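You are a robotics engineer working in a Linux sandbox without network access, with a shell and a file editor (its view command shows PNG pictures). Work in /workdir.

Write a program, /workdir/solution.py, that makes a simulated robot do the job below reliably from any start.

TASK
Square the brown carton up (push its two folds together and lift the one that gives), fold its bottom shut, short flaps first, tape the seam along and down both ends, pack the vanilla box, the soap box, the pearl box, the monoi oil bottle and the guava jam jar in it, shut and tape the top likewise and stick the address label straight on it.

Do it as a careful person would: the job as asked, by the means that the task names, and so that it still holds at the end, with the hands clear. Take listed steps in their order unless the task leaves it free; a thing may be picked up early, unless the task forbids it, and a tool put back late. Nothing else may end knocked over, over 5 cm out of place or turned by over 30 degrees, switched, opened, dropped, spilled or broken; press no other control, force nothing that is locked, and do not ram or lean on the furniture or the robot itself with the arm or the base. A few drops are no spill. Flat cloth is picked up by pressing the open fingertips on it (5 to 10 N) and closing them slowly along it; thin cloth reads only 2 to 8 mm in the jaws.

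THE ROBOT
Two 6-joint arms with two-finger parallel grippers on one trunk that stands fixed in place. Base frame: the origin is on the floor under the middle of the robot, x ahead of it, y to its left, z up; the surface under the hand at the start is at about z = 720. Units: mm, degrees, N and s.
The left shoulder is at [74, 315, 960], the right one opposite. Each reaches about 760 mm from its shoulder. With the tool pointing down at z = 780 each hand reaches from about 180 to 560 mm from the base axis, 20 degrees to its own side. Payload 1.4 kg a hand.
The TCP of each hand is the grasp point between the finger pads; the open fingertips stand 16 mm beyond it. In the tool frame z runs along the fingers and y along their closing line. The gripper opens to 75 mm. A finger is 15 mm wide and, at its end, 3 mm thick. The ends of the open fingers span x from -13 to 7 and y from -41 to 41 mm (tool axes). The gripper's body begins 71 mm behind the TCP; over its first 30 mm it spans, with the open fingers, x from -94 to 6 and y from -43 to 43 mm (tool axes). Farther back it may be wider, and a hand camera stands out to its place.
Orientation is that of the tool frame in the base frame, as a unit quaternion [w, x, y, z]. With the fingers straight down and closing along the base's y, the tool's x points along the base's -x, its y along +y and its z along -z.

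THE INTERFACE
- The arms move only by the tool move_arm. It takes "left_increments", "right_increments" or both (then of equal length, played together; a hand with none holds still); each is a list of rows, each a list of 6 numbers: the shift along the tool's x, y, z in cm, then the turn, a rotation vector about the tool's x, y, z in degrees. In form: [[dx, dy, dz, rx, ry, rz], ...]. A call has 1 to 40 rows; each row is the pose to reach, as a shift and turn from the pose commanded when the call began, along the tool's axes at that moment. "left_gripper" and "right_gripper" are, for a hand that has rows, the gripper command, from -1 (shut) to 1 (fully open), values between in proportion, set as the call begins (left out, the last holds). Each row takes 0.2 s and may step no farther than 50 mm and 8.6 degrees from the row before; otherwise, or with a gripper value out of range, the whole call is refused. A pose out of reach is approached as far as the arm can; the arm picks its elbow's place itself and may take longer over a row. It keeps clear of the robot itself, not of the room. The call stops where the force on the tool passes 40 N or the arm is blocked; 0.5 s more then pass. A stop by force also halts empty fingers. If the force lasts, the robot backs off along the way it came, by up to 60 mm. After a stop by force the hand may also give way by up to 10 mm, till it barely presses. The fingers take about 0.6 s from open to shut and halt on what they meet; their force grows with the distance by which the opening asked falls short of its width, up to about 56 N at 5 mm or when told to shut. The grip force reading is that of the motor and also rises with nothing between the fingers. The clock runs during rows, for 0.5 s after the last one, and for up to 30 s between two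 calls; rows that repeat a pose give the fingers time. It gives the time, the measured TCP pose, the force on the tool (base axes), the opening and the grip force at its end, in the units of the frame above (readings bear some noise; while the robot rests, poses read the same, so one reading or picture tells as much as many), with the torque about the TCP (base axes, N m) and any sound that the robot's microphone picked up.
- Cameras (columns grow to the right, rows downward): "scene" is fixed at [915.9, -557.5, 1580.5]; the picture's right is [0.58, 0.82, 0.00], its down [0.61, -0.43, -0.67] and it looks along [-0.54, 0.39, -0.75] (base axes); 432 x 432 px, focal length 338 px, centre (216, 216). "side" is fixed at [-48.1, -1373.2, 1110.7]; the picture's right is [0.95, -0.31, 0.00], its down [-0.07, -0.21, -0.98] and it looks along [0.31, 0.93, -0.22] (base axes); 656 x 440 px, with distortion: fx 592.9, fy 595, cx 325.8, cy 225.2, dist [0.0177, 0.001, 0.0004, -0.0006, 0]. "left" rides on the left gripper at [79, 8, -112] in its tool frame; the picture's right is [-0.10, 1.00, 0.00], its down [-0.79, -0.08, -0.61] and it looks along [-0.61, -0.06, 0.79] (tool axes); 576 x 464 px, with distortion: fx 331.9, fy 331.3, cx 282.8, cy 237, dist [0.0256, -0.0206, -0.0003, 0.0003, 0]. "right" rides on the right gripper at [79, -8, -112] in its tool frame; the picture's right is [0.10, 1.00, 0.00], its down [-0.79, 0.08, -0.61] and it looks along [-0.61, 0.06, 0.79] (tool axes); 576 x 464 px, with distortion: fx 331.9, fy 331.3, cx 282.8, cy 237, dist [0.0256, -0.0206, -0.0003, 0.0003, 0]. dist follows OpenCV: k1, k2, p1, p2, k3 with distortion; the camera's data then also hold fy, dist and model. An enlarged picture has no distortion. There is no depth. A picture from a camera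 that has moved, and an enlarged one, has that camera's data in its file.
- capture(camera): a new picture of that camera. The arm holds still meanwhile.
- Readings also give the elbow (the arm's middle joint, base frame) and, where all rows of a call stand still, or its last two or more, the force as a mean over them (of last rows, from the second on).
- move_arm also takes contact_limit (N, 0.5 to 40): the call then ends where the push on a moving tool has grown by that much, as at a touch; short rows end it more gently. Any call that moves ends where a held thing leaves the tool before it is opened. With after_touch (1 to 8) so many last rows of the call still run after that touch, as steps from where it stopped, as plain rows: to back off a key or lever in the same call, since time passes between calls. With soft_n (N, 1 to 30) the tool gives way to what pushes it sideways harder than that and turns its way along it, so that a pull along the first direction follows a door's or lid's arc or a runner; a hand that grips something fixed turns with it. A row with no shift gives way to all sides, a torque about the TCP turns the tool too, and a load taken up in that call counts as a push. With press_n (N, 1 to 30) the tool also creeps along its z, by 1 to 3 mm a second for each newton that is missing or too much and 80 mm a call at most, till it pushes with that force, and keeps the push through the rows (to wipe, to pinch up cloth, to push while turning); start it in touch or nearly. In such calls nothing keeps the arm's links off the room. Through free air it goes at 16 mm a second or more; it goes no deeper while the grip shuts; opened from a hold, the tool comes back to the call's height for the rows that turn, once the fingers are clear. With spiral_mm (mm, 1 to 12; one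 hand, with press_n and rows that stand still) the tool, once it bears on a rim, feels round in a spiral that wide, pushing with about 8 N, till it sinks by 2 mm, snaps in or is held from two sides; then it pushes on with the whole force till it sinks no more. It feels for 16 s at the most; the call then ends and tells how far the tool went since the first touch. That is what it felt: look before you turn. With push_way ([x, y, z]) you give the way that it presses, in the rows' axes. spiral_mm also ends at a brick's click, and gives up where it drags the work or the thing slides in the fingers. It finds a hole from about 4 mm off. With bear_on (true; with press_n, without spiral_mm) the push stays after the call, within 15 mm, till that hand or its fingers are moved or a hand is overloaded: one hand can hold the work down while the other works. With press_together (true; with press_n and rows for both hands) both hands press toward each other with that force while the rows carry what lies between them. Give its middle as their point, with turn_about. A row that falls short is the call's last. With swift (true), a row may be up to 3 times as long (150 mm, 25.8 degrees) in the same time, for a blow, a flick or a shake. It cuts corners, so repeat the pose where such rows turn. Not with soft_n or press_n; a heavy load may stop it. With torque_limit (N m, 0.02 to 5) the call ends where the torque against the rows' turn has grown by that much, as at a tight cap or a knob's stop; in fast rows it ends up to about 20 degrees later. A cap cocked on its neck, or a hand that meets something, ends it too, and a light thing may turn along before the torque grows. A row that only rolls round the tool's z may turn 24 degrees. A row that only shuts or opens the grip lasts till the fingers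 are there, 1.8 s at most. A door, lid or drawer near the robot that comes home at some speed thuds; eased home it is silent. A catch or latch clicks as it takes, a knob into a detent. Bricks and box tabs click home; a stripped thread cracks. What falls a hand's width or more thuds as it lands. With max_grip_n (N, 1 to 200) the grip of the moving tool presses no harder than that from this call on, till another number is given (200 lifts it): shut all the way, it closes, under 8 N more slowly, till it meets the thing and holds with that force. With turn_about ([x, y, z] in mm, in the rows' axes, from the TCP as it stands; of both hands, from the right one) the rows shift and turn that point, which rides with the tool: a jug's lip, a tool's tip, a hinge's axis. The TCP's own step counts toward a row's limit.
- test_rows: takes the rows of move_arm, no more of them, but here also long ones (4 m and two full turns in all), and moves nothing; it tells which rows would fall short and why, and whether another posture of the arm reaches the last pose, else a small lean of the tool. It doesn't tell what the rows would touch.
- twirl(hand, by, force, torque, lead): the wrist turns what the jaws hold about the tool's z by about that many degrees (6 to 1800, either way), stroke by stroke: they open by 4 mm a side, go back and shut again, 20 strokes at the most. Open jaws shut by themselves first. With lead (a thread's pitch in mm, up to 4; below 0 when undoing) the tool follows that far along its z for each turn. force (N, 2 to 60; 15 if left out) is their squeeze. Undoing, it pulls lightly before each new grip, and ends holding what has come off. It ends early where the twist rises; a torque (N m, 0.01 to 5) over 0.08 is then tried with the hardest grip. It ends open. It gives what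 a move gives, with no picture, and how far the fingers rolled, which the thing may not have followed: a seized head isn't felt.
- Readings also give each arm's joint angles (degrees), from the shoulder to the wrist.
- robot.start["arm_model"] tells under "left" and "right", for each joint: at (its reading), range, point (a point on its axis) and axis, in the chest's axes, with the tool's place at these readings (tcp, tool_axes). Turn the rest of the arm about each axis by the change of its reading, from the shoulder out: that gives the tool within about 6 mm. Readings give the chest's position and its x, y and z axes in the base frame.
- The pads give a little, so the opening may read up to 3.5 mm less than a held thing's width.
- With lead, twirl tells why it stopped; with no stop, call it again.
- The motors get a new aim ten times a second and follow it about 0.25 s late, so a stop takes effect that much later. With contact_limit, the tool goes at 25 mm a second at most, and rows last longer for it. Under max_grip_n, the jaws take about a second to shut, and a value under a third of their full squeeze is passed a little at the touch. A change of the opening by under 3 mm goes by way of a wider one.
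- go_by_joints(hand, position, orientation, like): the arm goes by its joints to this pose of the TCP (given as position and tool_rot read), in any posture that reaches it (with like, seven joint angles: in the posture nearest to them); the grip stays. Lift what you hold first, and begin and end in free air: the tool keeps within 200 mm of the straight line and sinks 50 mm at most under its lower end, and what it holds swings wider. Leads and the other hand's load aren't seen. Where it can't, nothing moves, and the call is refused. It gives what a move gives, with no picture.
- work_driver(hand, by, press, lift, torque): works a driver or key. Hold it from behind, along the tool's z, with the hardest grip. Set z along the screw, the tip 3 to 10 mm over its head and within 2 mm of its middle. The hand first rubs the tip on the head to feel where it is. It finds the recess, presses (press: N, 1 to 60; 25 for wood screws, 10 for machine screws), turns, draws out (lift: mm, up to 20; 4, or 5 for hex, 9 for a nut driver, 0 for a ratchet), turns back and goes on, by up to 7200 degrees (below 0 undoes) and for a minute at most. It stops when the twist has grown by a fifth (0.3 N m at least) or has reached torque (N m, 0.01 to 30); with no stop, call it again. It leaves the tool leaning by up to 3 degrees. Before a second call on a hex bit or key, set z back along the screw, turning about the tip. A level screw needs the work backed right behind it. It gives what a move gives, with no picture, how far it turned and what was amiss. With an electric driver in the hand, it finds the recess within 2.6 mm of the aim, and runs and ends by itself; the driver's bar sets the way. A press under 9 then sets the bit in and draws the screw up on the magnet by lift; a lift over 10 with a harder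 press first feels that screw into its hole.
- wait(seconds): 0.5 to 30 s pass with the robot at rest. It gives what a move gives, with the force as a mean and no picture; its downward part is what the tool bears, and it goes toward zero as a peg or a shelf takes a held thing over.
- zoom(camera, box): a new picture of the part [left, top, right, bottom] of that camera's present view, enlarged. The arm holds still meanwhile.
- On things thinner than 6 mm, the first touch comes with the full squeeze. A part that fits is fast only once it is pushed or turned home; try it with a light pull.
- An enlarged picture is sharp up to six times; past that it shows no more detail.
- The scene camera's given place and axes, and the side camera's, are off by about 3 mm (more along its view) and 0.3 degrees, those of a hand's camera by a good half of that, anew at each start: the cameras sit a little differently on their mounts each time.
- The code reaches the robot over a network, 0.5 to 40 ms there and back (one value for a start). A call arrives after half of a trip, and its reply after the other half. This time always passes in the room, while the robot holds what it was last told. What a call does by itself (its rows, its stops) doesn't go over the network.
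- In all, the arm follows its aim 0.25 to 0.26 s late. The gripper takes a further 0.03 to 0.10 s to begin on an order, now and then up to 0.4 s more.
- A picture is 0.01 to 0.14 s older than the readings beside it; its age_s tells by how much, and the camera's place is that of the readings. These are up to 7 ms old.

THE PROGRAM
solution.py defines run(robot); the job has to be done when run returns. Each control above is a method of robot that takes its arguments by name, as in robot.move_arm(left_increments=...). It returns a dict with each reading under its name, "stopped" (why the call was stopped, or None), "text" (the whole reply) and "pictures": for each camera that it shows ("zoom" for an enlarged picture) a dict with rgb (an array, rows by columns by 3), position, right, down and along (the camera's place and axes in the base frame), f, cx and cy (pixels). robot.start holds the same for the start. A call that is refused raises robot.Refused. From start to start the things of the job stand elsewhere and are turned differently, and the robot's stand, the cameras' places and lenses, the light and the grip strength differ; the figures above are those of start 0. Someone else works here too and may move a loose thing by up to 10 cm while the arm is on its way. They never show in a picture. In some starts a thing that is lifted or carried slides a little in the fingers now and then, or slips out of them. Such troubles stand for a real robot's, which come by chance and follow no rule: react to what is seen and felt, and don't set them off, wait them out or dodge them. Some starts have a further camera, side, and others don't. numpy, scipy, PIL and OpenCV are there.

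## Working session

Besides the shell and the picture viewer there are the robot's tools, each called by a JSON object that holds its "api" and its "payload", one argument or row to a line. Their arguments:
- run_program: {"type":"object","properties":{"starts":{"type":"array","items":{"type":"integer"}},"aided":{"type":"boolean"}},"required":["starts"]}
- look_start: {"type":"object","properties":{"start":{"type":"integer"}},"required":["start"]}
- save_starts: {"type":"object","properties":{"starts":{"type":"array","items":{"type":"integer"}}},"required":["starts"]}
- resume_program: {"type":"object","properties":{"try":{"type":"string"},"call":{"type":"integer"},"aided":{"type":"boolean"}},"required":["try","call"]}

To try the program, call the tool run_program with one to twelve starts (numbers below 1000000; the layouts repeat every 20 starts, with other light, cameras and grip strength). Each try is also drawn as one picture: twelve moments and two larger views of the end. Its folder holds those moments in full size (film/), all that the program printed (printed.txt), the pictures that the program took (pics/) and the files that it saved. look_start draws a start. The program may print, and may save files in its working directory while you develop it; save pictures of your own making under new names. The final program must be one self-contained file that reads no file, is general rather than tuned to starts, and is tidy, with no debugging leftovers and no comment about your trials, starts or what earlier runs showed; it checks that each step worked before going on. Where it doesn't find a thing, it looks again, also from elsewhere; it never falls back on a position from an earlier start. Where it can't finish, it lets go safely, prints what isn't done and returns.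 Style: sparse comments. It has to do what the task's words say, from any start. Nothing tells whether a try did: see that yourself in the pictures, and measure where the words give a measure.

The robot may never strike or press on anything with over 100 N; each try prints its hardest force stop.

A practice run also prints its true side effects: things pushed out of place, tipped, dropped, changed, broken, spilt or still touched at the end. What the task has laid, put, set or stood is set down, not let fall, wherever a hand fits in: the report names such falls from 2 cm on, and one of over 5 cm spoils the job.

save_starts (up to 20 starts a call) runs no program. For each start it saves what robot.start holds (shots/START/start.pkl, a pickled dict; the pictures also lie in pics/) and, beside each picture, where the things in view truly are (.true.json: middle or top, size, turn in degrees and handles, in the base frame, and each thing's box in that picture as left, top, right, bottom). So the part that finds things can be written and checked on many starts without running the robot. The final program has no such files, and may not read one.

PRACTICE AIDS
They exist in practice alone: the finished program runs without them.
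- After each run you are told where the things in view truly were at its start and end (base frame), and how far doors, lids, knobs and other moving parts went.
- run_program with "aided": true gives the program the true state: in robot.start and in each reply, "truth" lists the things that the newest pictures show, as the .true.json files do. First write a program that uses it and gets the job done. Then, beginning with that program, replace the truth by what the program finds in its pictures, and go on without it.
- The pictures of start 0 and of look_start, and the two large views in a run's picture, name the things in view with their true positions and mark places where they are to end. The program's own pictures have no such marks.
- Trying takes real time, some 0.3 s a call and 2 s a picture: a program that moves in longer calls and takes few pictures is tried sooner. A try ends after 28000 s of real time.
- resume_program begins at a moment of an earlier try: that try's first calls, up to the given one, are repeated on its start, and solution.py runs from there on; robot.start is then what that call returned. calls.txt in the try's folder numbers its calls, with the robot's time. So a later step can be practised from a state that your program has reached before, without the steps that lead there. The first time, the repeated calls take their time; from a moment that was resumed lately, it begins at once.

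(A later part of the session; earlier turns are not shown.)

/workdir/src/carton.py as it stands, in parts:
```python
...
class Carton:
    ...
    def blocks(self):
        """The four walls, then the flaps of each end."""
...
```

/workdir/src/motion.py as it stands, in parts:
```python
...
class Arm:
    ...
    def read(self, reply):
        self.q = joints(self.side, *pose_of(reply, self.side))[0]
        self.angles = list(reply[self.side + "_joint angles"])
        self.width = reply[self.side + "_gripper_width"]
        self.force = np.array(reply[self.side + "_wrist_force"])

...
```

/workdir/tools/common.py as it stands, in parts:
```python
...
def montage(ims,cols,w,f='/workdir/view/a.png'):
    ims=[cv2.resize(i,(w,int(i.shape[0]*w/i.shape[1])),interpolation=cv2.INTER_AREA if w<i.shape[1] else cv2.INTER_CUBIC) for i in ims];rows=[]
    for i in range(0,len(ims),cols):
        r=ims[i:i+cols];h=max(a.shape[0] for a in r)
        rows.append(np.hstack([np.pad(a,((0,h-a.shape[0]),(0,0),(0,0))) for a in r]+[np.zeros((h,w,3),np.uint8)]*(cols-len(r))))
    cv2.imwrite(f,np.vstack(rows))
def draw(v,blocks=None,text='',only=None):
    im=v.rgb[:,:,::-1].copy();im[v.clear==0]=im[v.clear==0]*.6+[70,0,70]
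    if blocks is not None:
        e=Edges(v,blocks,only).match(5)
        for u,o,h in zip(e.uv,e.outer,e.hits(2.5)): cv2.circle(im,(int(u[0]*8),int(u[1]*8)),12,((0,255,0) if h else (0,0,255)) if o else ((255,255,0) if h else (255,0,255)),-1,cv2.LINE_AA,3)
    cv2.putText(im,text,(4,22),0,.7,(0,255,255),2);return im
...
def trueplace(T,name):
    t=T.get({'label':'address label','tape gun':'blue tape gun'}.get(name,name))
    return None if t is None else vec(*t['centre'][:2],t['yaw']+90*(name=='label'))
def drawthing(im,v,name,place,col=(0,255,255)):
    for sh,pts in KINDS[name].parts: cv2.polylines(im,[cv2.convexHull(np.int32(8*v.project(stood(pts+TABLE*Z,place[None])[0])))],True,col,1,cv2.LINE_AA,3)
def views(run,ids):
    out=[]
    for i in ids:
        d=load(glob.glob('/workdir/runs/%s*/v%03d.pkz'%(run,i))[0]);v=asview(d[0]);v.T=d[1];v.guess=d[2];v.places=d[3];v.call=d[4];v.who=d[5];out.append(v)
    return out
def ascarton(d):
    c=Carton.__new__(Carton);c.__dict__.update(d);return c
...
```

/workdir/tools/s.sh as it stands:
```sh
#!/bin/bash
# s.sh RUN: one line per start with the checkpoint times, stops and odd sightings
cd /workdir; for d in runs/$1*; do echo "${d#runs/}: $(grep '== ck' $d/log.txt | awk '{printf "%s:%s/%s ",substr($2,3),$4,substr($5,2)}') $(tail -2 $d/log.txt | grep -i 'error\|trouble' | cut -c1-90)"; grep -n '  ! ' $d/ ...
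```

{"api": "run_program", "payload": {
  "starts": [71,73,70,35,61,63,67,62],
  "aided": true
}}

```text
start 71: the program ran to its end; ended at 1182 s after 683 calls; force stops 1, the hardest at 49 N; side effects: none; picture: runs/077_start71/film.png
truly, at the start (base frame, mm): brown carton middle [377.0, 29.0, 722.0], turned -94.0 degrees; vanilla box middle [484.0, -526.0, 733.0], turned -48.0 degrees; brown carton inside top [328.0, 33.0, 808.0], turned -94.0 degrees; soap box middle [467.0, 229.0, 734.0], turned -14.0 degrees; pearl box middle [507.0, 386.0, 737.0], turned -12.0 degrees; monoi oil bottle middle [431.0, 461.0, 759.0], turned 40.0 degrees; guava jam jar middle [286.0, 310.0, 753.0], turned 147.0 degrees; address label middle [602.0, 300.0, 795.0], turned -75.0 degrees; brown carton left bottom flap middle [285.0, 71.0, 729.0], turned to 0.0 degrees (shut 90.0, open 0.0); brown carton left wall middle [380.0, 64.0, 729.0], turned to 2.0 degrees (shut 90.0, open 0.0); brown carton front bottom flap middle [279.0, 36.0, 722.0], turned to 0.0 degrees (shut 90.0, open 0.0); blue tape gun middle [515.0, -370.0, 749.0], turned 6.0 degrees; brown carton left top flap middle [475.0, 57.0, 729.0], turned to 0.0 degrees (shut 90.0, open 0.0); brown carton right wall middle [362.0, -176.0, 725.0], turned to 2.0 degrees (shut 90.0, open 0.0); brown carton right bottom flap middle [268.0, -168.0, 725.0], turned to -0.0 degrees (shut 90.0, open 0.0); brown carton front top flap middle [476.0, 22.0, 722.0], turned to 0.0 degrees (shut 90.0, open 0.0)
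truly, at the end (base frame, mm): brown carton middle [414.0, -141.0, 777.0], turned -166.0 degrees; vanilla box middle [326.0, -18.0, 740.0], turned -172.0 degrees; brown carton inside top [393.0, -57.0, 728.0], turned -166.0 degrees; soap box middle [437.0, -5.0, 741.0], turned 18.0 degrees; pearl box middle [476.0, -69.0, 745.0], turned 18.0 degrees; monoi oil bottle middle [404.0, -105.0, 762.0], turned 23.0 degrees; guava jam jar middle [391.0, -63.0, 756.0], turned 159.0 degrees; address label middle [386.0, -25.0, 835.0], turned -80.0 degrees; blue tape gun middle [514.0, -370.0, 749.0], turned 8.0 degrees; brown carton right top flap middle [313.0, -76.0, 828.0], turned to 91.8 degrees (shut 90.0, open 0.0); brown carton front top flap middle [403.0, -100.0, 833.0], turned to 90.1 degrees (shut 90.0, open 0.0)
truly, parts that move: brown carton left bottom flap turns from 90 (shut) to 0 (open) degrees: 0 at the start, 0 to 147.9 on the way, 89.7 at the end; brown carton left wall turns from 90 (shut) to 0 (open) degrees: 2 at the start, 2 to 96.2 on the way, 87.8 at the end; brown carton front bottom flap turns from 90 (shut) to 0 (open) degrees: 0 at the start, -3 to 90.3 on the way, 90 at the end; brown carton left top flap turns from 90 (shut) to 0 (open) degrees: 0 at the start, -4.1 to 140.2 on the way, 90 at the end; brown carton right wall turns from 90 (shut) to 0 (open) degrees: 2 at the start, 2 to 135 on the way, 87.8 at the end; brown carton right bottom flap turns from 90 (shut) to 0 (open) degrees: -0 at the start, -0 to 148.4 on the way, 89.7 at the end; brown carton front top flap turns from 90 (shut) to 0 (open) degrees: 0 at the start, -1 to 90.3 on the way, 90.1 at the end; brown carton back bottom flap turns from 90 (shut) to 0 (open) degrees: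 0 at the start, 0 to 90.3 on the way, 90 at the end

start 73: the program ran to its end; ended at 1143 s after 641 calls; force stops 0; side effects: none; picture: runs/077_start73/film.png
truly, at the start (base frame, mm): brown carton middle [489.0, 162.0, 722.0], turned -92.0 degrees; vanilla box middle [442.0, -368.0, 733.0], turned 18.0 degrees; brown carton inside top [440.0, 164.0, 808.0], turned -92.0 degrees; soap box middle [390.0, 581.0, 734.0], turned -33.0 degrees; pearl box middle [418.0, 381.0, 737.0], turned -83.0 degrees; monoi oil bottle middle [298.0, 550.0, 759.0], turned 159.0 degrees; guava jam jar middle [552.0, 568.0, 753.0], turned -32.0 degrees; address label middle [603.0, 442.0, 795.0], turned -100.0 degrees; brown carton back bottom flap middle [385.0, -5.0, 732.0], turned to 0.0 degrees (shut 90.0, open 0.0); brown carton right bottom flap middle [388.0, -40.0, 725.0], turned to -0.0 degrees (shut 90.0, open 0.0); brown carton left bottom flap middle [395.0, 200.0, 729.0], turned to 0.0 degrees (shut 90.0, open 0.0); brown carton front bottom flap middle [390.0, 165.0, 722.0], turned to 0.0 degrees (shut 90.0, open 0.0); brown carton back wall middle [484.0, -8.0, 732.0], turned to 178.0 degrees (shut 90.0, open 0.0); brown carton right wall middle [483.0, -43.0, 725.0], turned to 2.0 degrees (shut 90.0, open 0.0); brown carton left wall middle [490.0, 197.0, 729.0], turned to 2.0 degrees (shut 90.0, open 0.0); brown carton back top flap middle [583.0, -11.0, 732.0], turned to 0.0 degrees (shut 90.0, open 0.0)
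truly, at the end (base frame, mm): brown carton middle [425.0, -160.0, 777.0], turned -171.0 degrees; vanilla box middle [348.0, -36.0, 740.0], turned -171.0 degrees; brown carton inside top [411.0, -75.0, 728.0], turned -171.0 degrees; soap box middle [475.0, -27.0, 741.0], turned 10.0 degrees; pearl box middle [487.0, -91.0, 745.0], turned -81.0 degrees; monoi oil bottle middle [416.0, -117.0, 762.0], turned 121.0 degrees; guava jam jar middle [421.0, -73.0, 756.0], turned -19.0 degrees; address label middle [401.0, -35.0, 835.0], turned -80.0 degrees; red tea towel middle [455.0, -719.0, 744.0]; brown carton front top flap middle [418.0, -118.0, 833.0], turned to 90.1 degrees (shut 90.0, open 0.0); brown carton right top flap middle [330.0, -86.0, 829.0], turned to 90.4 degrees (shut 90.0, open 0.0); brown carton right wall middle [287.0, -95.0, 777.0], turned to 87.7 degrees (shut 90.0, open 0.0)
truly, parts that move: brown carton back bottom flap turns from 90 (shut) to 0 (open) degrees: 0 at the start, 0 to 90.3 on the way, 90 at the end; brown carton right bottom flap turns from 90 (shut) to 0 (open) degrees: -0 at the start, -0 to 149.5 on the way, 89.7 at the end; brown carton left bottom flap turns from 90 (shut) to 0 (open) degrees: 0 at the start, 0 to 150.1 on the way, 89.7 at the end; brown carton front bottom flap turns from 90 (shut) to 0 (open) degrees: 0 at the start, -2.7 to 90.3 on the way, 90 at the end; brown carton back wall turns from 90 (shut) to 0 (open) degrees: 178 at the start, 45.9 to 178 on the way, 92.3 at the end; brown carton right wall turns from 90 (shut) to 0 (open) degrees: 2 at the start, 2 to 134.1 on the way, 87.7 at the end; brown carton left wall turns from 90 (shut) to 0 (open) degrees: 2 at the start, 2 to 92.1 on the way,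 87.7 at the end; brown carton back top flap turns from 90 (shut) to 0 (open) degrees: 0 at the start, -0.5 to 90.3 on the way, 90.3 at the end

start 70: the program ran to its end; ended at 1157 s after 627 calls; force stops 0; side effects: none; picture: runs/077_start70/film.png
truly, at the start (base frame, mm): brown carton middle [505.0, 35.0, 722.0], turned -90.0 degrees; vanilla box middle [536.0, -583.0, 733.0], turned 71.0 degrees; brown carton inside top [455.0, 35.0, 808.0], turned -90.0 degrees; soap box middle [494.0, 249.0, 734.0], turned 0.0 degrees; pearl box middle [551.0, 334.0, 737.0], turned 149.0 degrees; monoi oil bottle middle [359.0, 257.0, 759.0], turned -14.0 degrees; guava jam jar middle [441.0, 359.0, 753.0], turned -56.0 degrees; address label middle [665.0, 295.0, 795.0], turned -90.0 degrees; brown carton back bottom flap middle [406.0, -135.0, 732.0], turned to 0.0 degrees (shut 90.0, open 0.0); brown carton front bottom flap middle [406.0, 35.0, 722.0], turned to 0.0 degrees (shut 90.0, open 0.0); brown carton left bottom flap middle [410.0, 70.0, 729.0], turned to 0.0 degrees (shut 90.0, open 0.0); brown carton right bottom flap middle [410.0, -170.0, 725.0], turned to -0.0 degrees (shut 90.0, open 0.0); brown carton back wall middle [505.0, -135.0, 732.0], turned to 178.0 degrees (shut 90.0, open 0.0); brown carton left wall middle [505.0, 70.0, 729.0], turned to 2.0 degrees (shut 90.0, open 0.0); brown carton right wall middle [505.0, -170.0, 725.0], turned to 2.0 degrees (shut 90.0, open 0.0); brown carton back top flap middle [604.0, -135.0, 732.0], turned to 0.0 degrees (shut 90.0, open 0.0)
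truly, at the end (base frame, mm): brown carton middle [436.0, -172.0, 777.0], turned -172.0 degrees; vanilla box middle [370.0, -50.0, 740.0], turned 6.0 degrees; brown carton inside top [424.0, -86.0, 728.0], turned -172.0 degrees; soap box middle [491.0, -42.0, 741.0], turned 7.0 degrees; pearl box middle [505.0, -108.0, 745.0], turned -171.0 degrees; monoi oil bottle middle [427.0, -132.0, 762.0], turned -50.0 degrees; guava jam jar middle [436.0, -90.0, 758.0], turned -57.0 degrees; address label middle [417.0, -47.0, 835.0], turned -82.0 degrees
truly, parts that move: brown carton back bottom flap turns from 90 (shut) to 0 (open) degrees: 0 at the start, 0 to 90.3 on the way, 90 at the end; brown carton front bottom flap turns from 90 (shut) to 0 (open) degrees: 0 at the start, -2.7 to 90.3 on the way, 90 at the end; brown carton left bottom flap turns from 90 (shut) to 0 (open) degrees: 0 at the start, 0 to 146.1 on the way, 89.7 at the end; brown carton right bottom flap turns from 90 (shut) to 0 (open) degrees: -0 at the start, -0 to 147.7 on the way, 89.7 at the end; brown carton back wall turns from 90 (shut) to 0 (open) degrees: 178 at the start, 45 to 178 on the way, 92.1 at the end; brown carton left wall turns from 90 (shut) to 0 (open) degrees: 2 at the start, 2 to 95.3 on the way, 87.9 at the end; brown carton right wall turns from 90 (shut) to 0 (open) degrees: 2 at the start, 2 to 135 on the way, 87.9 at the end; brown carton back top flap turns from 90 (shut) to 0 (open) degrees: 0 at the start, -1.7 to 90.3 on the way, 90.3 at the end

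start 35: the program ran to its end; ended at 1036 s after 560 calls; force stops 0; side effects: none; picture: runs/077_start35/film.png
truly, at the start (base frame, mm): brown carton middle [347.0, 112.0, 722.0], turned -82.0 degrees; vanilla box middle [510.0, -451.0, 733.0], turned -13.0 degrees; brown carton inside top [298.0, 105.0, 808.0], turned -82.0 degrees; soap box middle [366.0, 527.0, 734.0], turned -6.0 degrees; pearl box middle [442.0, 397.0, 737.0], turned 23.0 degrees; monoi oil bottle middle [514.0, 269.0, 759.0], turned 136.0 degrees; guava jam jar middle [309.0, 413.0, 753.0], turned 110.0 degrees; address label middle [588.0, 422.0, 795.0], turned -82.0 degrees; brown carton back bottom flap middle [274.0, -70.0, 732.0], turned to 0.0 degrees (shut 90.0, open 0.0); brown carton front bottom flap middle [249.0, 98.0, 722.0], turned to 0.0 degrees (shut 90.0, open 0.0); brown carton back wall middle [372.0, -56.0, 732.0], turned to 178.0 degrees (shut 90.0, open 0.0); brown carton left bottom flap middle [248.0, 133.0, 729.0], turned to 0.0 degrees (shut 90.0, open 0.0); brown carton right bottom flap middle [283.0, -104.0, 725.0], turned to -0.0 degrees (shut 90.0, open 0.0); brown carton left wall middle [342.0, 147.0, 729.0], turned to 2.0 degrees (shut 90.0, open 0.0); brown carton right wall middle [377.0, -91.0, 725.0], turned to 2.0 degrees (shut 90.0, open 0.0); brown carton back top flap middle [469.0, -42.0, 732.0], turned to 0.0 degrees (shut 90.0, open 0.0)
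truly, at the end (base frame, mm): brown carton middle [391.0, -51.0, 778.0], turned -165.0 degrees; vanilla box middle [300.0, 84.0, 740.0], turned -165.0 degrees; brown carton inside top [369.0, 33.0, 728.0], turned -165.0 degrees; soap box middle [433.0, 92.0, 741.0], turned 16.0 degrees; pearl box middle [446.0, 21.0, 745.0], turned 15.0 degrees; monoi oil bottle middle [327.0, 46.0, 755.0], turned 92.0 degrees; guava jam jar middle [371.0, 61.0, 756.0], turned 94.0 degrees; address label middle [588.0, 422.0, 795.0], turned -82.0 degrees; blue tape gun middle [446.0, -251.0, 749.0], turned 8.0 degrees; red tea towel middle [405.0, -769.0, 744.0]; brown carton back top flap middle [349.0, 87.0, 863.0], turned to 45.5 degrees (shut 90.0, open 0.0); brown carton back wall middle [341.0, 116.0, 777.0], turned to 91.7 degrees (shut 90.0, open 0.0)
truly, parts that move: brown carton back bottom flap turns from 90 (shut) to 0 (open) degrees: 0 at the start, -1.5 to 90.3 on the way, 89.7 at the end; brown carton front bottom flap turns from 90 (shut) to 0 (open) degrees: 0 at the start, -2.8 to 90.3 on the way, 89.9 at the end; brown carton back wall turns from 90 (shut) to 0 (open) degrees: 178 at the start, 45 to 178 on the way, 91.7 at the end; brown carton left bottom flap turns from 90 (shut) to 0 (open) degrees: 0 at the start, 0 to 153.1 on the way, 89.7 at the end; brown carton right bottom flap turns from 90 (shut) to 0 (open) degrees: -0 at the start, -0 to 149.1 on the way, 89.7 at the end; brown carton left wall turns from 90 (shut) to 0 (open) degrees: 2 at the start, 2 to 95.8 on the way, 88.3 at the end; brown carton right wall turns from 90 (shut) to 0 (open) degrees: 2 at the start, 2 to 135 on the way, 88.3 at the end; brown carton back top flap turns from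 90 (shut) to 0 (open) degrees: 0 at the start, -1.5 to 78.1 on the way, 45.5 at the end
    r = old(self, *a, **k); after(self, r, a, k); return r
  File "solution.py", line 1325, in see_carton
    raise Trouble("the carton is not to be found")
sol.Trouble: the carton is not to be found

start 61: the program ran to its end; ended at 782 s after 402 calls; force stops 0; side effects: none; picture: runs/077_start61/film.png
truly, at the start (base frame, mm): brown carton middle [355.0, -15.0, 722.0], turned -90.0 degrees; vanilla box middle [448.0, -581.0, 733.0], turned 2.0 degrees; brown carton inside top [305.0, -15.0, 808.0], turned -90.0 degrees; soap box middle [385.0, 188.0, 734.0], turned 98.0 degrees; pearl box middle [334.0, 296.0, 737.0], turned 106.0 degrees; monoi oil bottle middle [276.0, 212.0, 759.0], turned -108.0 degrees; guava jam jar middle [409.0, 378.0, 753.0], turned -61.0 degrees; address label middle [515.0, 245.0, 795.0], turned -90.0 degrees; brown carton front bottom flap middle [256.0, -15.0, 722.0], turned to 0.0 degrees (shut 90.0, open 0.0); brown carton left bottom flap middle [260.0, 20.0, 729.0], turned to 0.0 degrees (shut 90.0, open 0.0); brown carton back bottom flap middle [256.0, -185.0, 732.0], turned to 0.0 degrees (shut 90.0, open 0.0); brown carton left wall middle [355.0, 20.0, 729.0], turned to 2.0 degrees (shut 90.0, open 0.0); label feeder middle [541.0, 245.0, 757.0], turned -90.0 degrees; brown carton back wall middle [355.0, -185.0, 732.0], turned to 178.0 degrees (shut 90.0, open 0.0); brown carton right bottom flap middle [260.0, -220.0, 725.0], turned to -0.0 degrees (shut 90.0, open 0.0); brown carton right wall middle [355.0, -220.0, 725.0], turned to 2.0 degrees (shut 90.0, open 0.0)
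truly, at the end (base frame, mm): brown carton middle [362.0, -65.0, 777.0], turned 159.0 degrees; vanilla box middle [370.0, 72.0, 740.0], turned 159.0 degrees; brown carton inside top [394.0, 15.0, 728.0], turned 159.0 degrees; soap box middle [446.0, 173.0, 734.0], turned 92.0 degrees; pearl box middle [334.0, 296.0, 737.0], turned 106.0 degrees; monoi oil bottle middle [276.0, 212.0, 759.0], turned -108.0 degrees; guava jam jar middle [409.0, 378.0, 753.0], turned -61.0 degrees; address label middle [515.0, 245.0, 795.0], turned -90.0 degrees; blue tape gun middle [376.0, -423.0, 749.0], turned 9.0 degrees; brown carton right top flap middle [277.0, 61.0, 872.0], turned to 0.0 degrees (shut 90.0, open 0.0); brown carton back top flap middle [419.0, 98.0, 876.0], turned to 0.4 degrees (shut 90.0, open 0.0)
truly, parts that move: brown carton front bottom flap turns from 90 (shut) to 0 (open) degrees: 0 at the start, -2.6 to 90.3 on the way, 90.2 at the end; brown carton left bottom flap turns from 90 (shut) to 0 (open) degrees: 0 at the start, 0 to 150.9 on the way, 89.9 at the end; brown carton back bottom flap turns from 90 (shut) to 0 (open) degrees: 0 at the start, -0.4 to 90.3 on the way, 90 at the end; brown carton left wall turns from 90 (shut) to 0 (open) degrees: 2 at the start, 2 to 94.5 on the way, 87.7 at the end; brown carton back wall turns from 90 (shut) to 0 (open) degrees: 178 at the start, 45 to 178 on the way, 92.3 at the end; brown carton right bottom flap turns from 90 (shut) to 0 (open) degrees: -0 at the start, -0 to 151.2 on the way, 89.9 at the end; brown carton right wall turns from 90 (shut) to 0 (open) degrees: 2 at the start, 2 to 135 on the way, 87.7 at the end; brown carton left top flap turns from 90 (shut) to 0 (open) degrees: 0 at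 the start, 0 to 0.6 on the way, 0.5 at the end
2371, in pack_all
    self.pack(side, name)
    ~~~~~~~~~^^^^^^^^^^^^
  File "solution.py", line 2347, in pack
    raise Trouble("the %s is not packed" % name)
sol.Trouble: the soap box is not packed

start 63: the program ran to its end; ended at 1368 s after 786 calls; force stops 1, the hardest at 44 N; side effects: none; picture: runs/077_start63/film.png
truly, at the start (base frame, mm): brown carton middle [491.0, 6.0, 722.0], turned -87.0 degrees; vanilla box middle [696.0, -559.0, 733.0], turned -4.0 degrees; brown carton inside top [442.0, 4.0, 808.0], turned -87.0 degrees; soap box middle [597.0, 310.0, 734.0], turned 3.0 degrees; pearl box middle [504.0, 431.0, 737.0], turned -10.0 degrees; monoi oil bottle middle [561.0, 198.0, 759.0], turned -173.0 degrees; guava jam jar middle [427.0, 403.0, 753.0], turned -156.0 degrees; address label middle [700.0, 337.0, 795.0], turned -106.0 degrees; brown carton back bottom flap middle [400.0, -168.0, 732.0], turned to 0.0 degrees (shut 90.0, open 0.0); brown carton right bottom flap middle [406.0, -203.0, 725.0], turned to -0.0 degrees (shut 90.0, open 0.0); brown carton front bottom flap middle [393.0, 2.0, 722.0], turned to 0.0 degrees (shut 90.0, open 0.0); brown carton left bottom flap middle [395.0, 37.0, 729.0], turned to 0.0 degrees (shut 90.0, open 0.0); brown carton back wall middle [499.0, -163.0, 732.0], turned to 178.0 degrees (shut 90.0, open 0.0); brown carton right wall middle [500.0, -199.0, 725.0], turned to 2.0 degrees (shut 90.0, open 0.0); brown carton left wall middle [490.0, 41.0, 729.0], turned to 2.0 degrees (shut 90.0, open 0.0); brown carton back top flap middle [598.0, -159.0, 732.0], turned to 0.0 degrees (shut 90.0, open 0.0)
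truly, at the end (base frame, mm): brown carton middle [479.0, -191.0, 777.0], turned 179.0 degrees; vanilla box middle [433.0, -60.0, 740.0], turned 178.0 degrees; brown carton inside top [480.0, -105.0, 728.0], turned 179.0 degrees; soap box middle [555.0, -66.0, 741.0], turned -2.0 degrees; pearl box middle [547.0, -135.0, 745.0], turned -1.0 degrees; monoi oil bottle middle [471.0, -144.0, 762.0], turned -101.0 degrees; guava jam jar middle [480.0, -103.0, 756.0], turned -174.0 degrees; address label middle [488.0, -68.0, 836.0], turned -92.0 degrees; brown carton front top flap middle [480.0, -148.0, 833.0], turned to 90.1 degrees (shut 90.0, open 0.0); brown carton right top flap middle [399.0, -102.0, 829.0], turned to 90.6 degrees (shut 90.0, open 0.0)
truly, parts that move: brown carton back bottom flap turns from 90 (shut) to 0 (open) degrees: 0 at the start, 0 to 90.3 on the way, 90 at the end; brown carton right bottom flap turns from 90 (shut) to 0 (open) degrees: -0 at the start, -0 to 143.9 on the way, 89.7 at the end; brown carton front bottom flap turns from 90 (shut) to 0 (open) degrees: 0 at the start, -3.2 to 90.3 on the way, 90 at the end; brown carton left bottom flap turns from 90 (shut) to 0 (open) degrees: 0 at the start, 0 to 147.6 on the way, 89.7 at the end; brown carton back wall turns from 90 (shut) to 0 (open) degrees: 178 at the start, 45 to 178 on the way, 91.6 at the end; brown carton right wall turns from 90 (shut) to 0 (open) degrees: 2 at the start, 2 to 135 on the way, 88.4 at the end; brown carton left wall turns from 90 (shut) to 0 (open) degrees: 2 at the start, 2 to 93.6 on the way, 88.4 at the end; brown carton back top flap turns from 90 (shut) to 0 (open) degrees: 0 at the start, -4.2 to 90.3 on the way, 90.3 at the end

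start 67: the program ran to its end; ended at 1168 s after 669 calls; force stops 0; side effects: none; picture: runs/077_start67/film.png
truly, at the start (base frame, mm): brown carton middle [508.0, 110.0, 722.0], turned -86.0 degrees; vanilla box middle [598.0, -545.0, 733.0], turned -101.0 degrees; brown carton inside top [458.0, 107.0, 808.0], turned -86.0 degrees; soap box middle [526.0, 409.0, 734.0], turned 165.0 degrees; pearl box middle [530.0, 291.0, 737.0], turned 79.0 degrees; monoi oil bottle middle [405.0, 310.0, 759.0], turned 10.0 degrees; guava jam jar middle [408.0, 381.0, 753.0], turned -163.0 degrees; address label middle [666.0, 331.0, 795.0], turned -107.0 degrees; brown carton back bottom flap middle [420.0, -66.0, 732.0], turned to 0.0 degrees (shut 90.0, open 0.0); brown carton front bottom flap middle [409.0, 104.0, 722.0], turned to 0.0 degrees (shut 90.0, open 0.0); brown carton right bottom flap middle [426.0, -101.0, 725.0], turned to -0.0 degrees (shut 90.0, open 0.0); brown carton left bottom flap middle [411.0, 139.0, 729.0], turned to 0.0 degrees (shut 90.0, open 0.0); brown carton back wall middle [519.0, -60.0, 732.0], turned to 178.0 degrees (shut 90.0, open 0.0); brown carton right wall middle [521.0, -95.0, 725.0], turned to 2.0 degrees (shut 90.0, open 0.0); brown carton left wall middle [506.0, 145.0, 729.0], turned to 2.0 degrees (shut 90.0, open 0.0); brown carton back top flap middle [617.0, -53.0, 732.0], turned to 0.0 degrees (shut 90.0, open 0.0)
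truly, at the end (base frame, mm): brown carton middle [441.0, -203.0, 777.0], turned -177.0 degrees; vanilla box middle [381.0, -72.0, 740.0], turned -177.0 degrees; brown carton inside top [438.0, -117.0, 728.0], turned -177.0 degrees; soap box middle [508.0, -76.0, 741.0], turned 180.0 degrees; pearl box middle [510.0, -145.0, 745.0], turned -87.0 degrees; monoi oil bottle middle [432.0, -157.0, 762.0], turned 34.0 degrees; guava jam jar middle [446.0, -116.0, 756.0], turned -172.0 degrees; address label middle [436.0, -91.0, 836.0], turned -93.0 degrees; brown carton front top flap middle [439.0, -160.0, 833.0], turned to 90.1 degrees (shut 90.0, open 0.0); brown carton right top flap middle [356.0, -119.0, 829.0], turned to 90.0 degrees (shut 90.0, open 0.0); brown carton right wall middle [313.0, -122.0, 777.0], turned to 87.8 degrees (shut 90.0, open 0.0); blue tape gun middle [540.0, -373.0, 749.0], turned 3.0 degrees
truly, parts that move: brown carton back bottom flap turns from 90 (shut) to 0 (open) degrees: 0 at the start, -1.5 to 90.3 on the way, 90 at the end; brown carton front bottom flap turns from 90 (shut) to 0 (open) degrees: 0 at the start, -2.6 to 90.3 on the way, 90 at the end; brown carton right bottom flap turns from 90 (shut) to 0 (open) degrees: -0 at the start, -0 to 149.3 on the way, 89.7 at the end; brown carton left bottom flap turns from 90 (shut) to 0 (open) degrees: 0 at the start, 0 to 147.3 on the way, 89.7 at the end; brown carton back wall turns from 90 (shut) to 0 (open) degrees: 178 at the start, 45 to 178 on the way, 92.2 at the end; brown carton right wall turns from 90 (shut) to 0 (open) degrees: 2 at the start, 2 to 135 on the way, 87.8 at the end; brown carton left wall turns from 90 (shut) to 0 (open) degrees: 2 at the start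, 2 to 93.8 on the way, 87.8 at the end; brown carton back top flap turns from 90 (shut) to 0 (open) degrees: 0 at the start, -1.3 to 90.3 on the way, 90.3 at the end

start 62: the program ran to its end; ended at 1095 s after 599 calls; force stops 0; side effects: none; picture: runs/077_start62/film.png
truly, at the start (base frame, mm): brown carton middle [361.0, 122.0, 722.0], turned -76.0 degrees; vanilla box middle [586.0, -456.0, 733.0], turned -177.0 degrees; brown carton inside top [312.0, 110.0, 808.0], turned -76.0 degrees; soap box middle [335.0, 559.0, 734.0], turned 159.0 degrees; pearl box middle [273.0, 361.0, 737.0], turned 83.0 degrees; monoi oil bottle middle [260.0, 434.0, 759.0], turned 38.0 degrees; guava jam jar middle [436.0, 321.0, 753.0], turned -180.0 degrees; address label middle [533.0, 423.0, 795.0], turned -99.0 degrees; brown carton back bottom flap middle [305.0, -67.0, 732.0], turned to 0.0 degrees (shut 90.0, open 0.0); brown carton front bottom flap middle [265.0, 98.0, 722.0], turned to 0.0 degrees (shut 90.0, open 0.0); brown carton back wall middle [401.0, -43.0, 732.0], turned to 178.0 degrees (shut 90.0, open 0.0); brown carton left bottom flap middle [260.0, 133.0, 729.0], turned to 0.0 degrees (shut 90.0, open 0.0); brown carton left wall middle [352.0, 156.0, 729.0], turned to 2.0 degrees (shut 90.0, open 0.0); brown carton left top flap middle [444.0, 179.0, 729.0], turned to 0.0 degrees (shut 90.0, open 0.0); brown carton back top flap middle [497.0, -19.0, 732.0], turned to 0.0 degrees (shut 90.0, open 0.0); brown carton right top flap middle [502.0, -54.0, 725.0], turned to -0.0 degrees (shut 90.0, open 0.0)
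truly, at the end (base frame, mm): brown carton middle [450.0, -133.0, 777.0], turned -167.0 degrees; vanilla box middle [373.0, -12.0, 740.0], turned 14.0 degrees; brown carton inside top [430.0, -49.0, 728.0], turned -167.0 degrees; soap box middle [496.0, 7.0, 741.0], turned -167.0 degrees; pearl box middle [511.0, -60.0, 745.0], turned 13.0 degrees; monoi oil bottle middle [434.0, -92.0, 762.0], turned 17.0 degrees; guava jam jar middle [441.0, -50.0, 756.0], turned -172.0 degrees; address label middle [421.0, -14.0, 835.0], turned -77.0 degrees; blue tape gun middle [413.0, -271.0, 749.0], turned 2.0 degrees; red tea towel middle [405.0, -769.0, 744.0]
truly, parts that move: brown carton back bottom flap turns from 90 (shut) to 0 (open) degrees: 0 at the start, 0 to 90.3 on the way, 90 at the end; brown carton front bottom flap turns from 90 (shut) to 0 (open) degrees: 0 at the start, -3.2 to 90.3 on the way, 90 at the end; brown carton back wall turns from 90 (shut) to 0 (open) degrees: 178 at the start, 45 to 178 on the way, 92.2 at the end; brown carton left bottom flap turns from 90 (shut) to 0 (open) degrees: 0 at the start, 0 to 151.5 on the way, 89.7 at the end; brown carton left wall turns from 90 (shut) to 0 (open) degrees: 2 at the start, 2 to 135 on the way, 87.8 at the end; brown carton left top flap turns from 90 (shut) to 0 (open) degrees: 0 at the start, -0.2 to 140.3 on the way, 90 at the end; brown carton back top flap turns from 90 (shut) to 0 (open) degrees: 0 at the start, -0.7 to 90.3 on the way, 90.3 at the end; brown carton right top flap turns from 90 (shut) to 0 (open) degrees: -0 at the start, -0 to 146.2 on the way, 90 at the end
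```

```bash
cd /workdir; tools/s.sh 077 150 5 | cut -c1-230
```

```text
077_start35: 01:48/93 02:79/172 03:109/223 04:134/278 05:149/308 06:231/462 07:256/514 08:402/723 09:416/738 10:439/790 11:466/846  
93:  SAW v35 96/92 legs [391.    1.5 100.6] w93 2,0,0,5 1,-1,0,1 off 100 
133:  SAW v45 77 legs [381.1 -74.    3.5] w91 1,96,1,94 0,0,0,1 off 11 
511:  SAW v110 24/55/88 upright [365.5  36.8  14.7] w88 0,87,47,89 90,90,90,90 off 73 
527:  SAW v114 63/70/62/85 upright [ 422.4 -117.5   15. ] w84 61,90,53,90 90,90,90,90 off 164 
077_start61: 01:48/87 02:89/180 03:118/225 04:141/278 05:156/306 06:241/464 07:264/513  
74:  SAW v32 93/95 lying [ 356.9 -153.6    4. ] w92 -1,2,0,1 0,1,-2,-1 off 12 
101:  SAW v39 83/84 legs [387.3   1.9 100.4] w92 0,0,0,0 2,1,1,1 off 100 
298:  SAW v71 89 upright [ 399.6  -25.6 -105.9] w87 0,-3,-1,3 90,90,90,90 off 10 
077_start62: 01:48/92 02:79/173 03:101/204 04:126/254 05:141/283 06:227/449 07:252/501 08:393/710 09:407/726 10:432/779 11:461/830 12:548/993 13:548/993 14:599/1095  
66:  SAW v28 97/98 lying [389.3   3.5  13.5] w94 -1,-3,-1,0 0,-1,0,0 off 14 
89:  SAW v32 97 legs [377.3  20.3  91. ] w92 0,-5,0,0 0,-3,0,0 off 10 
077_start63: 01:48/80 02:79/159 03:100/188 04:125/240 05:156/305 06:243/470 07:267/517 08:511/843 09:525/859 10:550/910 11:565/959 12:705/1217 13:705/1217 14:786/1367  
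295:  ! 554.3 ['stopped in row 3 (right hand): the held thing left the tool; the commanded pose is now the measured one']
744:  ! 1228.2 ['stopped in row 1 (left hand): the force on the tool passed its limit at 44 N (the readings are from after the stop); the commanded po
235:  SAW v54 91 legs [ 462.2 -145.8    3.7] w92 90,90,90,90 0,2,1,-2 off 12 
545:  SAW v99 95 upright [472.1   5.2 -87.6] w88 -2,1,4,-1 90,90,90,90 off 11 
677:  SAW v123 94/93 upright [ 477.5 -103.8   -2.5] w89 52,87,52,91 90,90,90,90 off 11 
077_start67: 01:48/87 02:89/179 03:118/224 04:143/278 05:157/308 06:259/491 07:284/540 08:461/797 09:475/813 10:500/866 11:515/916 12:619/1080 13:619/1080 14:669/1167  
178:  ! 373.5 ['stopped in row 3 (right hand): the held thing left the tool; the commanded pose is now the measured one']
540:  ! 936.6 ['stopped in row 4 (left hand): the arm was blocked (hand on something outside); the commanded pose is now the measured one']
548:  ! 944.9 ['stopped in row 3 (left hand): the arm was blocked (hand on something outside); the commanded pose is now the measured one']
563:  ! 964.5 ['stopped in row 3 (right hand): the held thing left the tool; the commanded pose is now the measured one']
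74:  SAW v32 100/100 lying [518.5 -36.    5.7] w94 -1,-3,-2,0 -2,-2,-1,-1 off 12 
101:  SAW v39 82/93 legs [407.6  -2.3  92. ] w93 -1,0,1,0 3,0,0,0 off 100 
521:  SAW v106 90 upright [ 436.3 -124.4    4.1] w89 2,83,-4,86 90,90,90,90 off 16 
077_start70: 01:48/86 02:79/169 03:108/215 04:133/270 05:147/296 06:229/454 07:253/501 08:433/772 09:447/789 10:472/843 11:487/893 12:578/1063 13:578/1063 14:627/1156  
93:  SAW v35 85/91 legs [418.1  -2.   90.5] w90 -3,-2,-1,0 1,1,1,-1 off 100 
247:  SAW v59 87 upright [444.4 -35.8  -0.4] w88 -2,1,2,-1 90,90,90,90 off 10 
459:  SAW v91 89 upright [428.    8.3 -88.2] w89 -1,-1,-1,0 90,90,90,90 off 11 
499:  SAW v101 92 upright [425.7 -86.7   7.8] w88 -4,86,-1,93 90,90,90,90 off 11 
077_start71: 01:48/87 02:79/166 03:101/195 04:125/245 05:140/273 06:242/450 07:267/498 08:444/749 09:458/763 10:483/815 11:512/880 12:600/1039 13:600/1039 14:683/1181  
3:  ! 1.5 ['head pan, tilt: [-0.3, 60.9]']
5:  ! 3.3 ['head pan, tilt: [-0.3, 60.9]']
8:  ! 8.0 ['head pan, tilt: [-0.3, 60.9]']
10:  ! 11.1 ['head pan, tilt: [-0.3, 60.9]']
12:  ! 16.0 ['head pan, tilt: [-0.3, 60.9]']
681:  SAW v81 84 upright [374.4  47.6 -67.1] w86 1,1,-1,2 90,90,90,90 off 18 
826:  SAW v91 96 upright [403.6   3.5 -87.9] w88 -1,1,3,2 90,90,90,90 off 12 
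077_start73: 01:48/87 02:79/169 03:108/216 04:132/271 05:147/304 06:233/468 07:258/516 08:452/784 09:466/800 10:491/852 11:506/890 12:591/1048 13:591/1048 14:641/1143  
66:  SAW v28 94/96 lying [480.9  43.   -0.1] w93 -4,-5,-1,0 -3,-2,0,-3 off 12 
93:  SAW v35 91/85 legs [386.6   2.4  91.7] w92 0,1,-1,-1 1,-2,0,0 off 100 
251:  SAW v59 93 upright [404.6  -3.2   1.8] w89 4,1,-3,1 90,90,90,90 off 10 
473:  SAW v94 91 upright [404.3  14.  -87.4] w88 -1,-2,2,-1 90,90,90,90 off 15 
```

```bash
cd /workdir; sed -n '/== 7 pack_all/,$p' runs/077_start61/log.txt | grep -v "travel\|settle" | cut -c1-150 | sed -n '18,75p'
```

```text
  choose pack_all/bring ['390', '20', '-20'] 12
  choose bring/step_toward ['0', '0', '0'] 38
  choose plan/plan_drag ['right', '0', '180', '30', '0'] 63
  SAW v69 80 upright [ 390.1  -73.  -190. ] w89 4,2,-3,-1 90,90,90,90 off 1 
m291 t547 bring/drag r e-2,0,-4 F3,4,1  
m294 t550 bring/drag r e3,0,10 F0,1,2  
  grip right 2.7
m296 t558 bring/drag r e6,3,4 F0,0,-1  brow=317,-7,777,74,90 ftf=-1 vani=454,-2,740,74,0
m297 t559 bring/drag r e6,2,6 F1,2,1  
m299 t562 bring/drag r e3,-1,5 F0,0,-1  
  SAW v71 89 upright [ 399.6  -25.6 -105.9] w87 0,-3,-1,3 90,90,90,90 off 10 
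  choose bring/step_toward ['1', '0', '0'] 9
  choose plan/plan_drag ['left', '0', '0', '30', '0'] 79
  SAW v73 87 upright [ 399.4  -25.5 -105.9] w87 0,-2,-1,3 90,90,90,90 off 0 
m306 t572 bring/drag l e-1,-1,0 F-1,1,1  
m307 t573 bring/drag l e-2,0,0 F-1,1,1  
  grip left 2.9
m309 t580 bring/drag l e0,-1,0 F-2,3,-2  brow=362,-65,779,159,90 soap=383,191,734,94,0 vani=370,72,741,159,0
m310 t581 bring/drag l e0,-1,1 F-1,1,0  
m312 t584 bring/drag l e1,1,-5 F-2,0,-1  
  SAW v75 90 upright [389.2  20.3 -21. ] w89 -1,-1,3,3 90,90,90,90 off 2 
  choose pack/plan_pack ['40', '-6'] 8
  choose take_good/plan_pick ['-82'] 8
  find soap box [383.4 195.8 -85.7] 0.47 v[76]
m317 t592 take_good/pick l e-1,-1,0 F0,1,1  soap=446,174,734,93,0
m320 t595 take_good/pick l e12,-6,18 F-5,2,12  soap=455,167,734,93,0
  grip left 0.0
m325 t604 take_good/pick l e-18,6,-30 F0,0,-1  soap=446,173,734,92,0
  choose pack/plan_pack ['34', '-6'] 1
  choose pack/restage ['20', '-30', '0'] 12
  choose pack/restage ['295', '430', '30'] 14
  choose take_good/plan_pick ['-86'] 12
  find soap box [383.4 195.8 -85.7] 0.00 v[77]
  find soap box [443.6 175.6 -87.7] 0.28 v[77, 78]
  find soap box [443.4 173.8 -87.8] 0.34 v[78, 79]
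  choose pack/plan_pack ['34', '-6'] -27
  choose pack/restage ['20', '0', '-15'] -6
  choose pack/restage ['295', '430', '30'] 14
  choose take_good/plan_pick ['-88'] -6
  find soap box [444.5 173.9 -88.4] 0.41 v[80]
  find soap box [444.5 174.  -88.4] 0.23 v[80, 81]
  find soap box [445.5 172.9 -87.8] 0.32 v[81, 82]
  find soap box [445.7 173.2 -87.7] 0.68 v[82, 83]
  choose pack/plan_pack ['34', '-6'] -26
  choose pack/restage ['20', '0', '-15'] -5
  choose pack/restage ['295', '430', '30'] 14
  choose take_good/plan_pick ['-88'] -5
  find soap box [445.9 174.6 -88.9] 0.40 v[84]
  find soap box [445.9 174.7 -88.7] 0.22 v[84, 85]
  find soap box [445.3 172.9 -87.6] 0.33 v[85, 86]
  choose pack/plan_pack ['34', '-6'] -26
  choose pack/restage ['20', '0', '-15'] -6
  choose pack/restage ['295', '430', '30'] 14
  choose take_good/plan_pick ['-88'] -6
  find soap box [445.1 174.5 -88.7] 0.41 v[87]
  find soap box [445.1 174.5 -88.6] 0.23 v[87, 88]
  find soap box [444.9 172.6 -87.3] 0.34 v[88, 89]
  choose pack/plan_pack ['34', '-6'] -26
```

```bash
cd /workdir; sed -n '/== 11 seal/,$p' runs/077_start35/log.txt | grep -v "travel\|settle" | cut -c1-190 | head -60; cat > /tmp/v.py <<'E'
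exec(open('tools/common.py').read())
ims=[]
for v in views('077_start61',[80,81,82,85]):
    im=draw(v,None,'%d'%v.id);drawthing(im,v,'soap box',trueplace(v.T,'soap box'));ims.append(im)
import glob
n=len(glob.glob('runs/077_start35/v*.pkz'))
for v in views('077_start35',range(n-11,n+1)):
    ims.append(draw(v,ascarton(v.guess).blocks(),'%d'%v.id))
montage(ims,4,400)
E
OMP_NUM_THREADS=1 python3 /tmp/v.py
```

```text
== 11 seal
  choose plan/plan_flaps ['0', '0', '0'] 51
  choose plan/plan_flaps ['0', '0', '0'] 57
  SAW v107 88 upright [392.6 -50.6  17.5] w87 4,88,-1,90 90,90,90,90 off 1 
m472 t854 crease_long/come_to_flaps l e-2,0,-3 F-1,1,0 r e0,1,1 F0,-1,1  
m474 t855 crease_long/come_to_flaps l e1,1,2 F-1,1,0 r e0,-4,-3 F4,-1,-1  
m475 t857 crease_long/fold_long l e10,-24,21 F-1,1,1 r e-11,16,2 F3,-2,0  brow=411,-117,778,-165,90 ftf=1 guav=399,-30,758,100,5 mono=394,-76,763,152,0 pear=465,-46,745,15,0 soap=453,22,741,
m476 t857 crease_long/fold_long l e6,-29,17 F1,-2,-1 r e-12,16,2 F2,-3,0  
m477 t858 crease_long/fold_long l e5,-23,12 F-1,1,-1 r e-12,16,2 F1,-2,-1  
m478 t859 crease_long/fold_long l e0,-16,2 F-1,1,-1 r e-12,16,2 F2,-1,0  
m479 t861 crease_long/fold_long l e-5,-8,-7 F-1,2,0 r e-12,15,1 F0,0,-1  
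m480 t862 crease_long/fold_long l e-5,-8,3 F-3,2,7 r e-10,13,1 F1,0,-1  btf=6
m481 t863 crease_long/fold_long l e2,-16,23 F-4,0,16 r e-7,8,-2 F1,0,-1  btf=14
m482 t864 seal/crease_long l e1,-15,21 F-2,0,21 L109 r e-1,-2,-2 F1,-2,0  
m483 t865 crease_long/fold_long l e2,-22,20 F-2,-1,21 L106 r e-3,4,0 F3,-5,1  btf=19 ftf=9
m484 t866 crease_long/fold_long l e1,-18,7 F2,-2,14 L95 r e-11,11,0 F1,0,1  brow=405,-103,811,-165,102 btf=44 ftf=3 guav=396,-19,774,100,16 mono=389,-66,787,153,12 pear=462,-39,768,14,12 soa
m485 t867 crease_long/fold_long l e-1,-11,-1 F3,-2,10 L86 r e-13,11,2 F1,-1,2  brow=406,-90,822,-164,106 btf=54 guav=386,11,771,93,16 mono=371,-23,787,146,25 pear=461,-28,776,16,16 soap=449,
m486 t868 crease_long/fold_long l e-5,-3,-10 F4,-2,9 r e-13,9,-3 F0,-1,2  brow=402,-75,826,-163,107 btf=62 ftf=2 ltf=87 guav=381,24,772,95,17 mono=338,7,772,74,81 pear=457,-13,778,17,17 soap
m487 t869 crease_long/fold_long l e-11,5,-19 F2,-2,6 r e-19,3,-13 F0,-1,2  brow=396,-63,828,-162,108 btf=69 guav=375,36,773,95,18 mono=332,19,772,72,81 pear=452,-2,780,17,18 soap=437,64,755,
m488 t870 crease_long/fold_long l e-14,10,-25 F3,-2,7 r e-21,-5,-19 F0,-1,1  brow=393,-55,829,-162,108 btf=72 guav=371,44,773,96,18 mono=329,26,772,72,82 pear=448,7,780,18,18 soap=433,72,754
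m489 t872 crease_long/fold_long l e-16,15,-28 F2,-2,7 r e-22,-11,-23 F0,-1,1  brow=391,-49,832,-162,110 btf=75 guav=369,48,774,96,20 mono=327,30,774,69,83 pear=446,11,783,18,20 soap=431,76,7
m491 t895 seal/crease_long l e1,-2,1 F2,-3,0 r e-1,0,0 F-2,0,0  brow=391,-51,778,-165,90 btf=46 ltf=85 guav=371,61,756,94,0 mono=327,46,755,92,65 pear=446,21,745,15,0 soap=433,92,741,16,0 va
  choose take_gun/plan_slant ['28'] 7
  find tape gun [ 444.6 -253.     7.4] 0.51 v[108]
m494 t899 take_gun/pick r e-3,-1,-1 F-2,0,2  
m497 t901 take_gun/pick r e-2,-2,-1 F0,0,2  
  grip right 21.8
m501 t906 take_gun/pick r e-1,-2,-1 F1,0,-7 w21  blue=446,-254,790,7,0
m502 t907 take_gun/pick r e0,-2,-1 F1,0,-7 w21  blue=447,-254,849,7,0
  SAW v110 24/55/88 upright [365.5  36.8  14.7] w88 0,87,47,89 90,90,90,90 off 73 
  SAW v112 85/85 upright [365.7  36.9  14.6] w88 1,87,46,89 90,90,90,90 off 0 
  GUN v113 q0.30 T[142,26,74 b-4] R[147,20,71]
  choose plan_straddle/plan_beside ['15', '45'] -8
m512 t929 tape/roll r e-2,1,3 F-3,-1,-5 w21 T[146,5,31 b0] R[149,2,27] 
m514 t931 seal l e-2,1,-2 F-1,0,-2 T[150,3,27 b0] R[153,-1,24] 
m517 t942 return_gun/put r e-2,-1,1 F-1,1,-2 w21  blue=437,-257,773,7,2
m519 t944 put/lower r e0,1,-1 F-1,0,0 w21  blue=440,-253,751,7,1
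m521 t947 return_gun/put r e1,2,-1 F1,1,0  
  SAW v114 63/70/62/85 upright [ 422.4 -117.5   15. ] w84 61,90,53,90 90,90,90,90 off 164 
  choose take_gun/plan_slant ['34'] -22
  find tape gun [ 437.5 -254.     8.6] 0.51 v[115]
m527 t959 take_gun/pick r e1,1,2 F-2,0,1  
m529 t961 take_gun/pick r e-3,-1,-2 F0,0,1  
  grip right 21.7
m532 t964 take_gun/pick r e1,-1,1 F1,1,-6 w21  blue=437,-253,789,8,1
m533 t966 take_gun/pick r e1,-1,0 F1,1,-6 w21  blue=437,-254,849,8,0
91, in play
    name(g) if callable(name) else getattr(g, name)(*args)
                                   ~~~~~~~~~~~~~~~~^^^^^^^
  File "solution.py", line 2157, in seal
    self.tape()
    ~~~~~~~~~^^
  File "solution.py", line 2090, in tape
    gun, twists, rise = self.right, self.fetch_gun(), 0
                                    ~~~~~~~~~~~~~~^^
  File "solution.py", line 2058, in fetch_gun
    room = self.approach(plan, {"left": 75, "right": None}, loose=(1.5, 14, 4))
  File "solution.py", line 1334, in approach
    if self.see_carton(*goals, just_seen=attempt > 0, **options) < 18:
       ~~~~~~~~~~~~~~~^^^^^^^^^^^^^^^^^^^^^^^^^^^^^^^^^^^^^^^^^^
```

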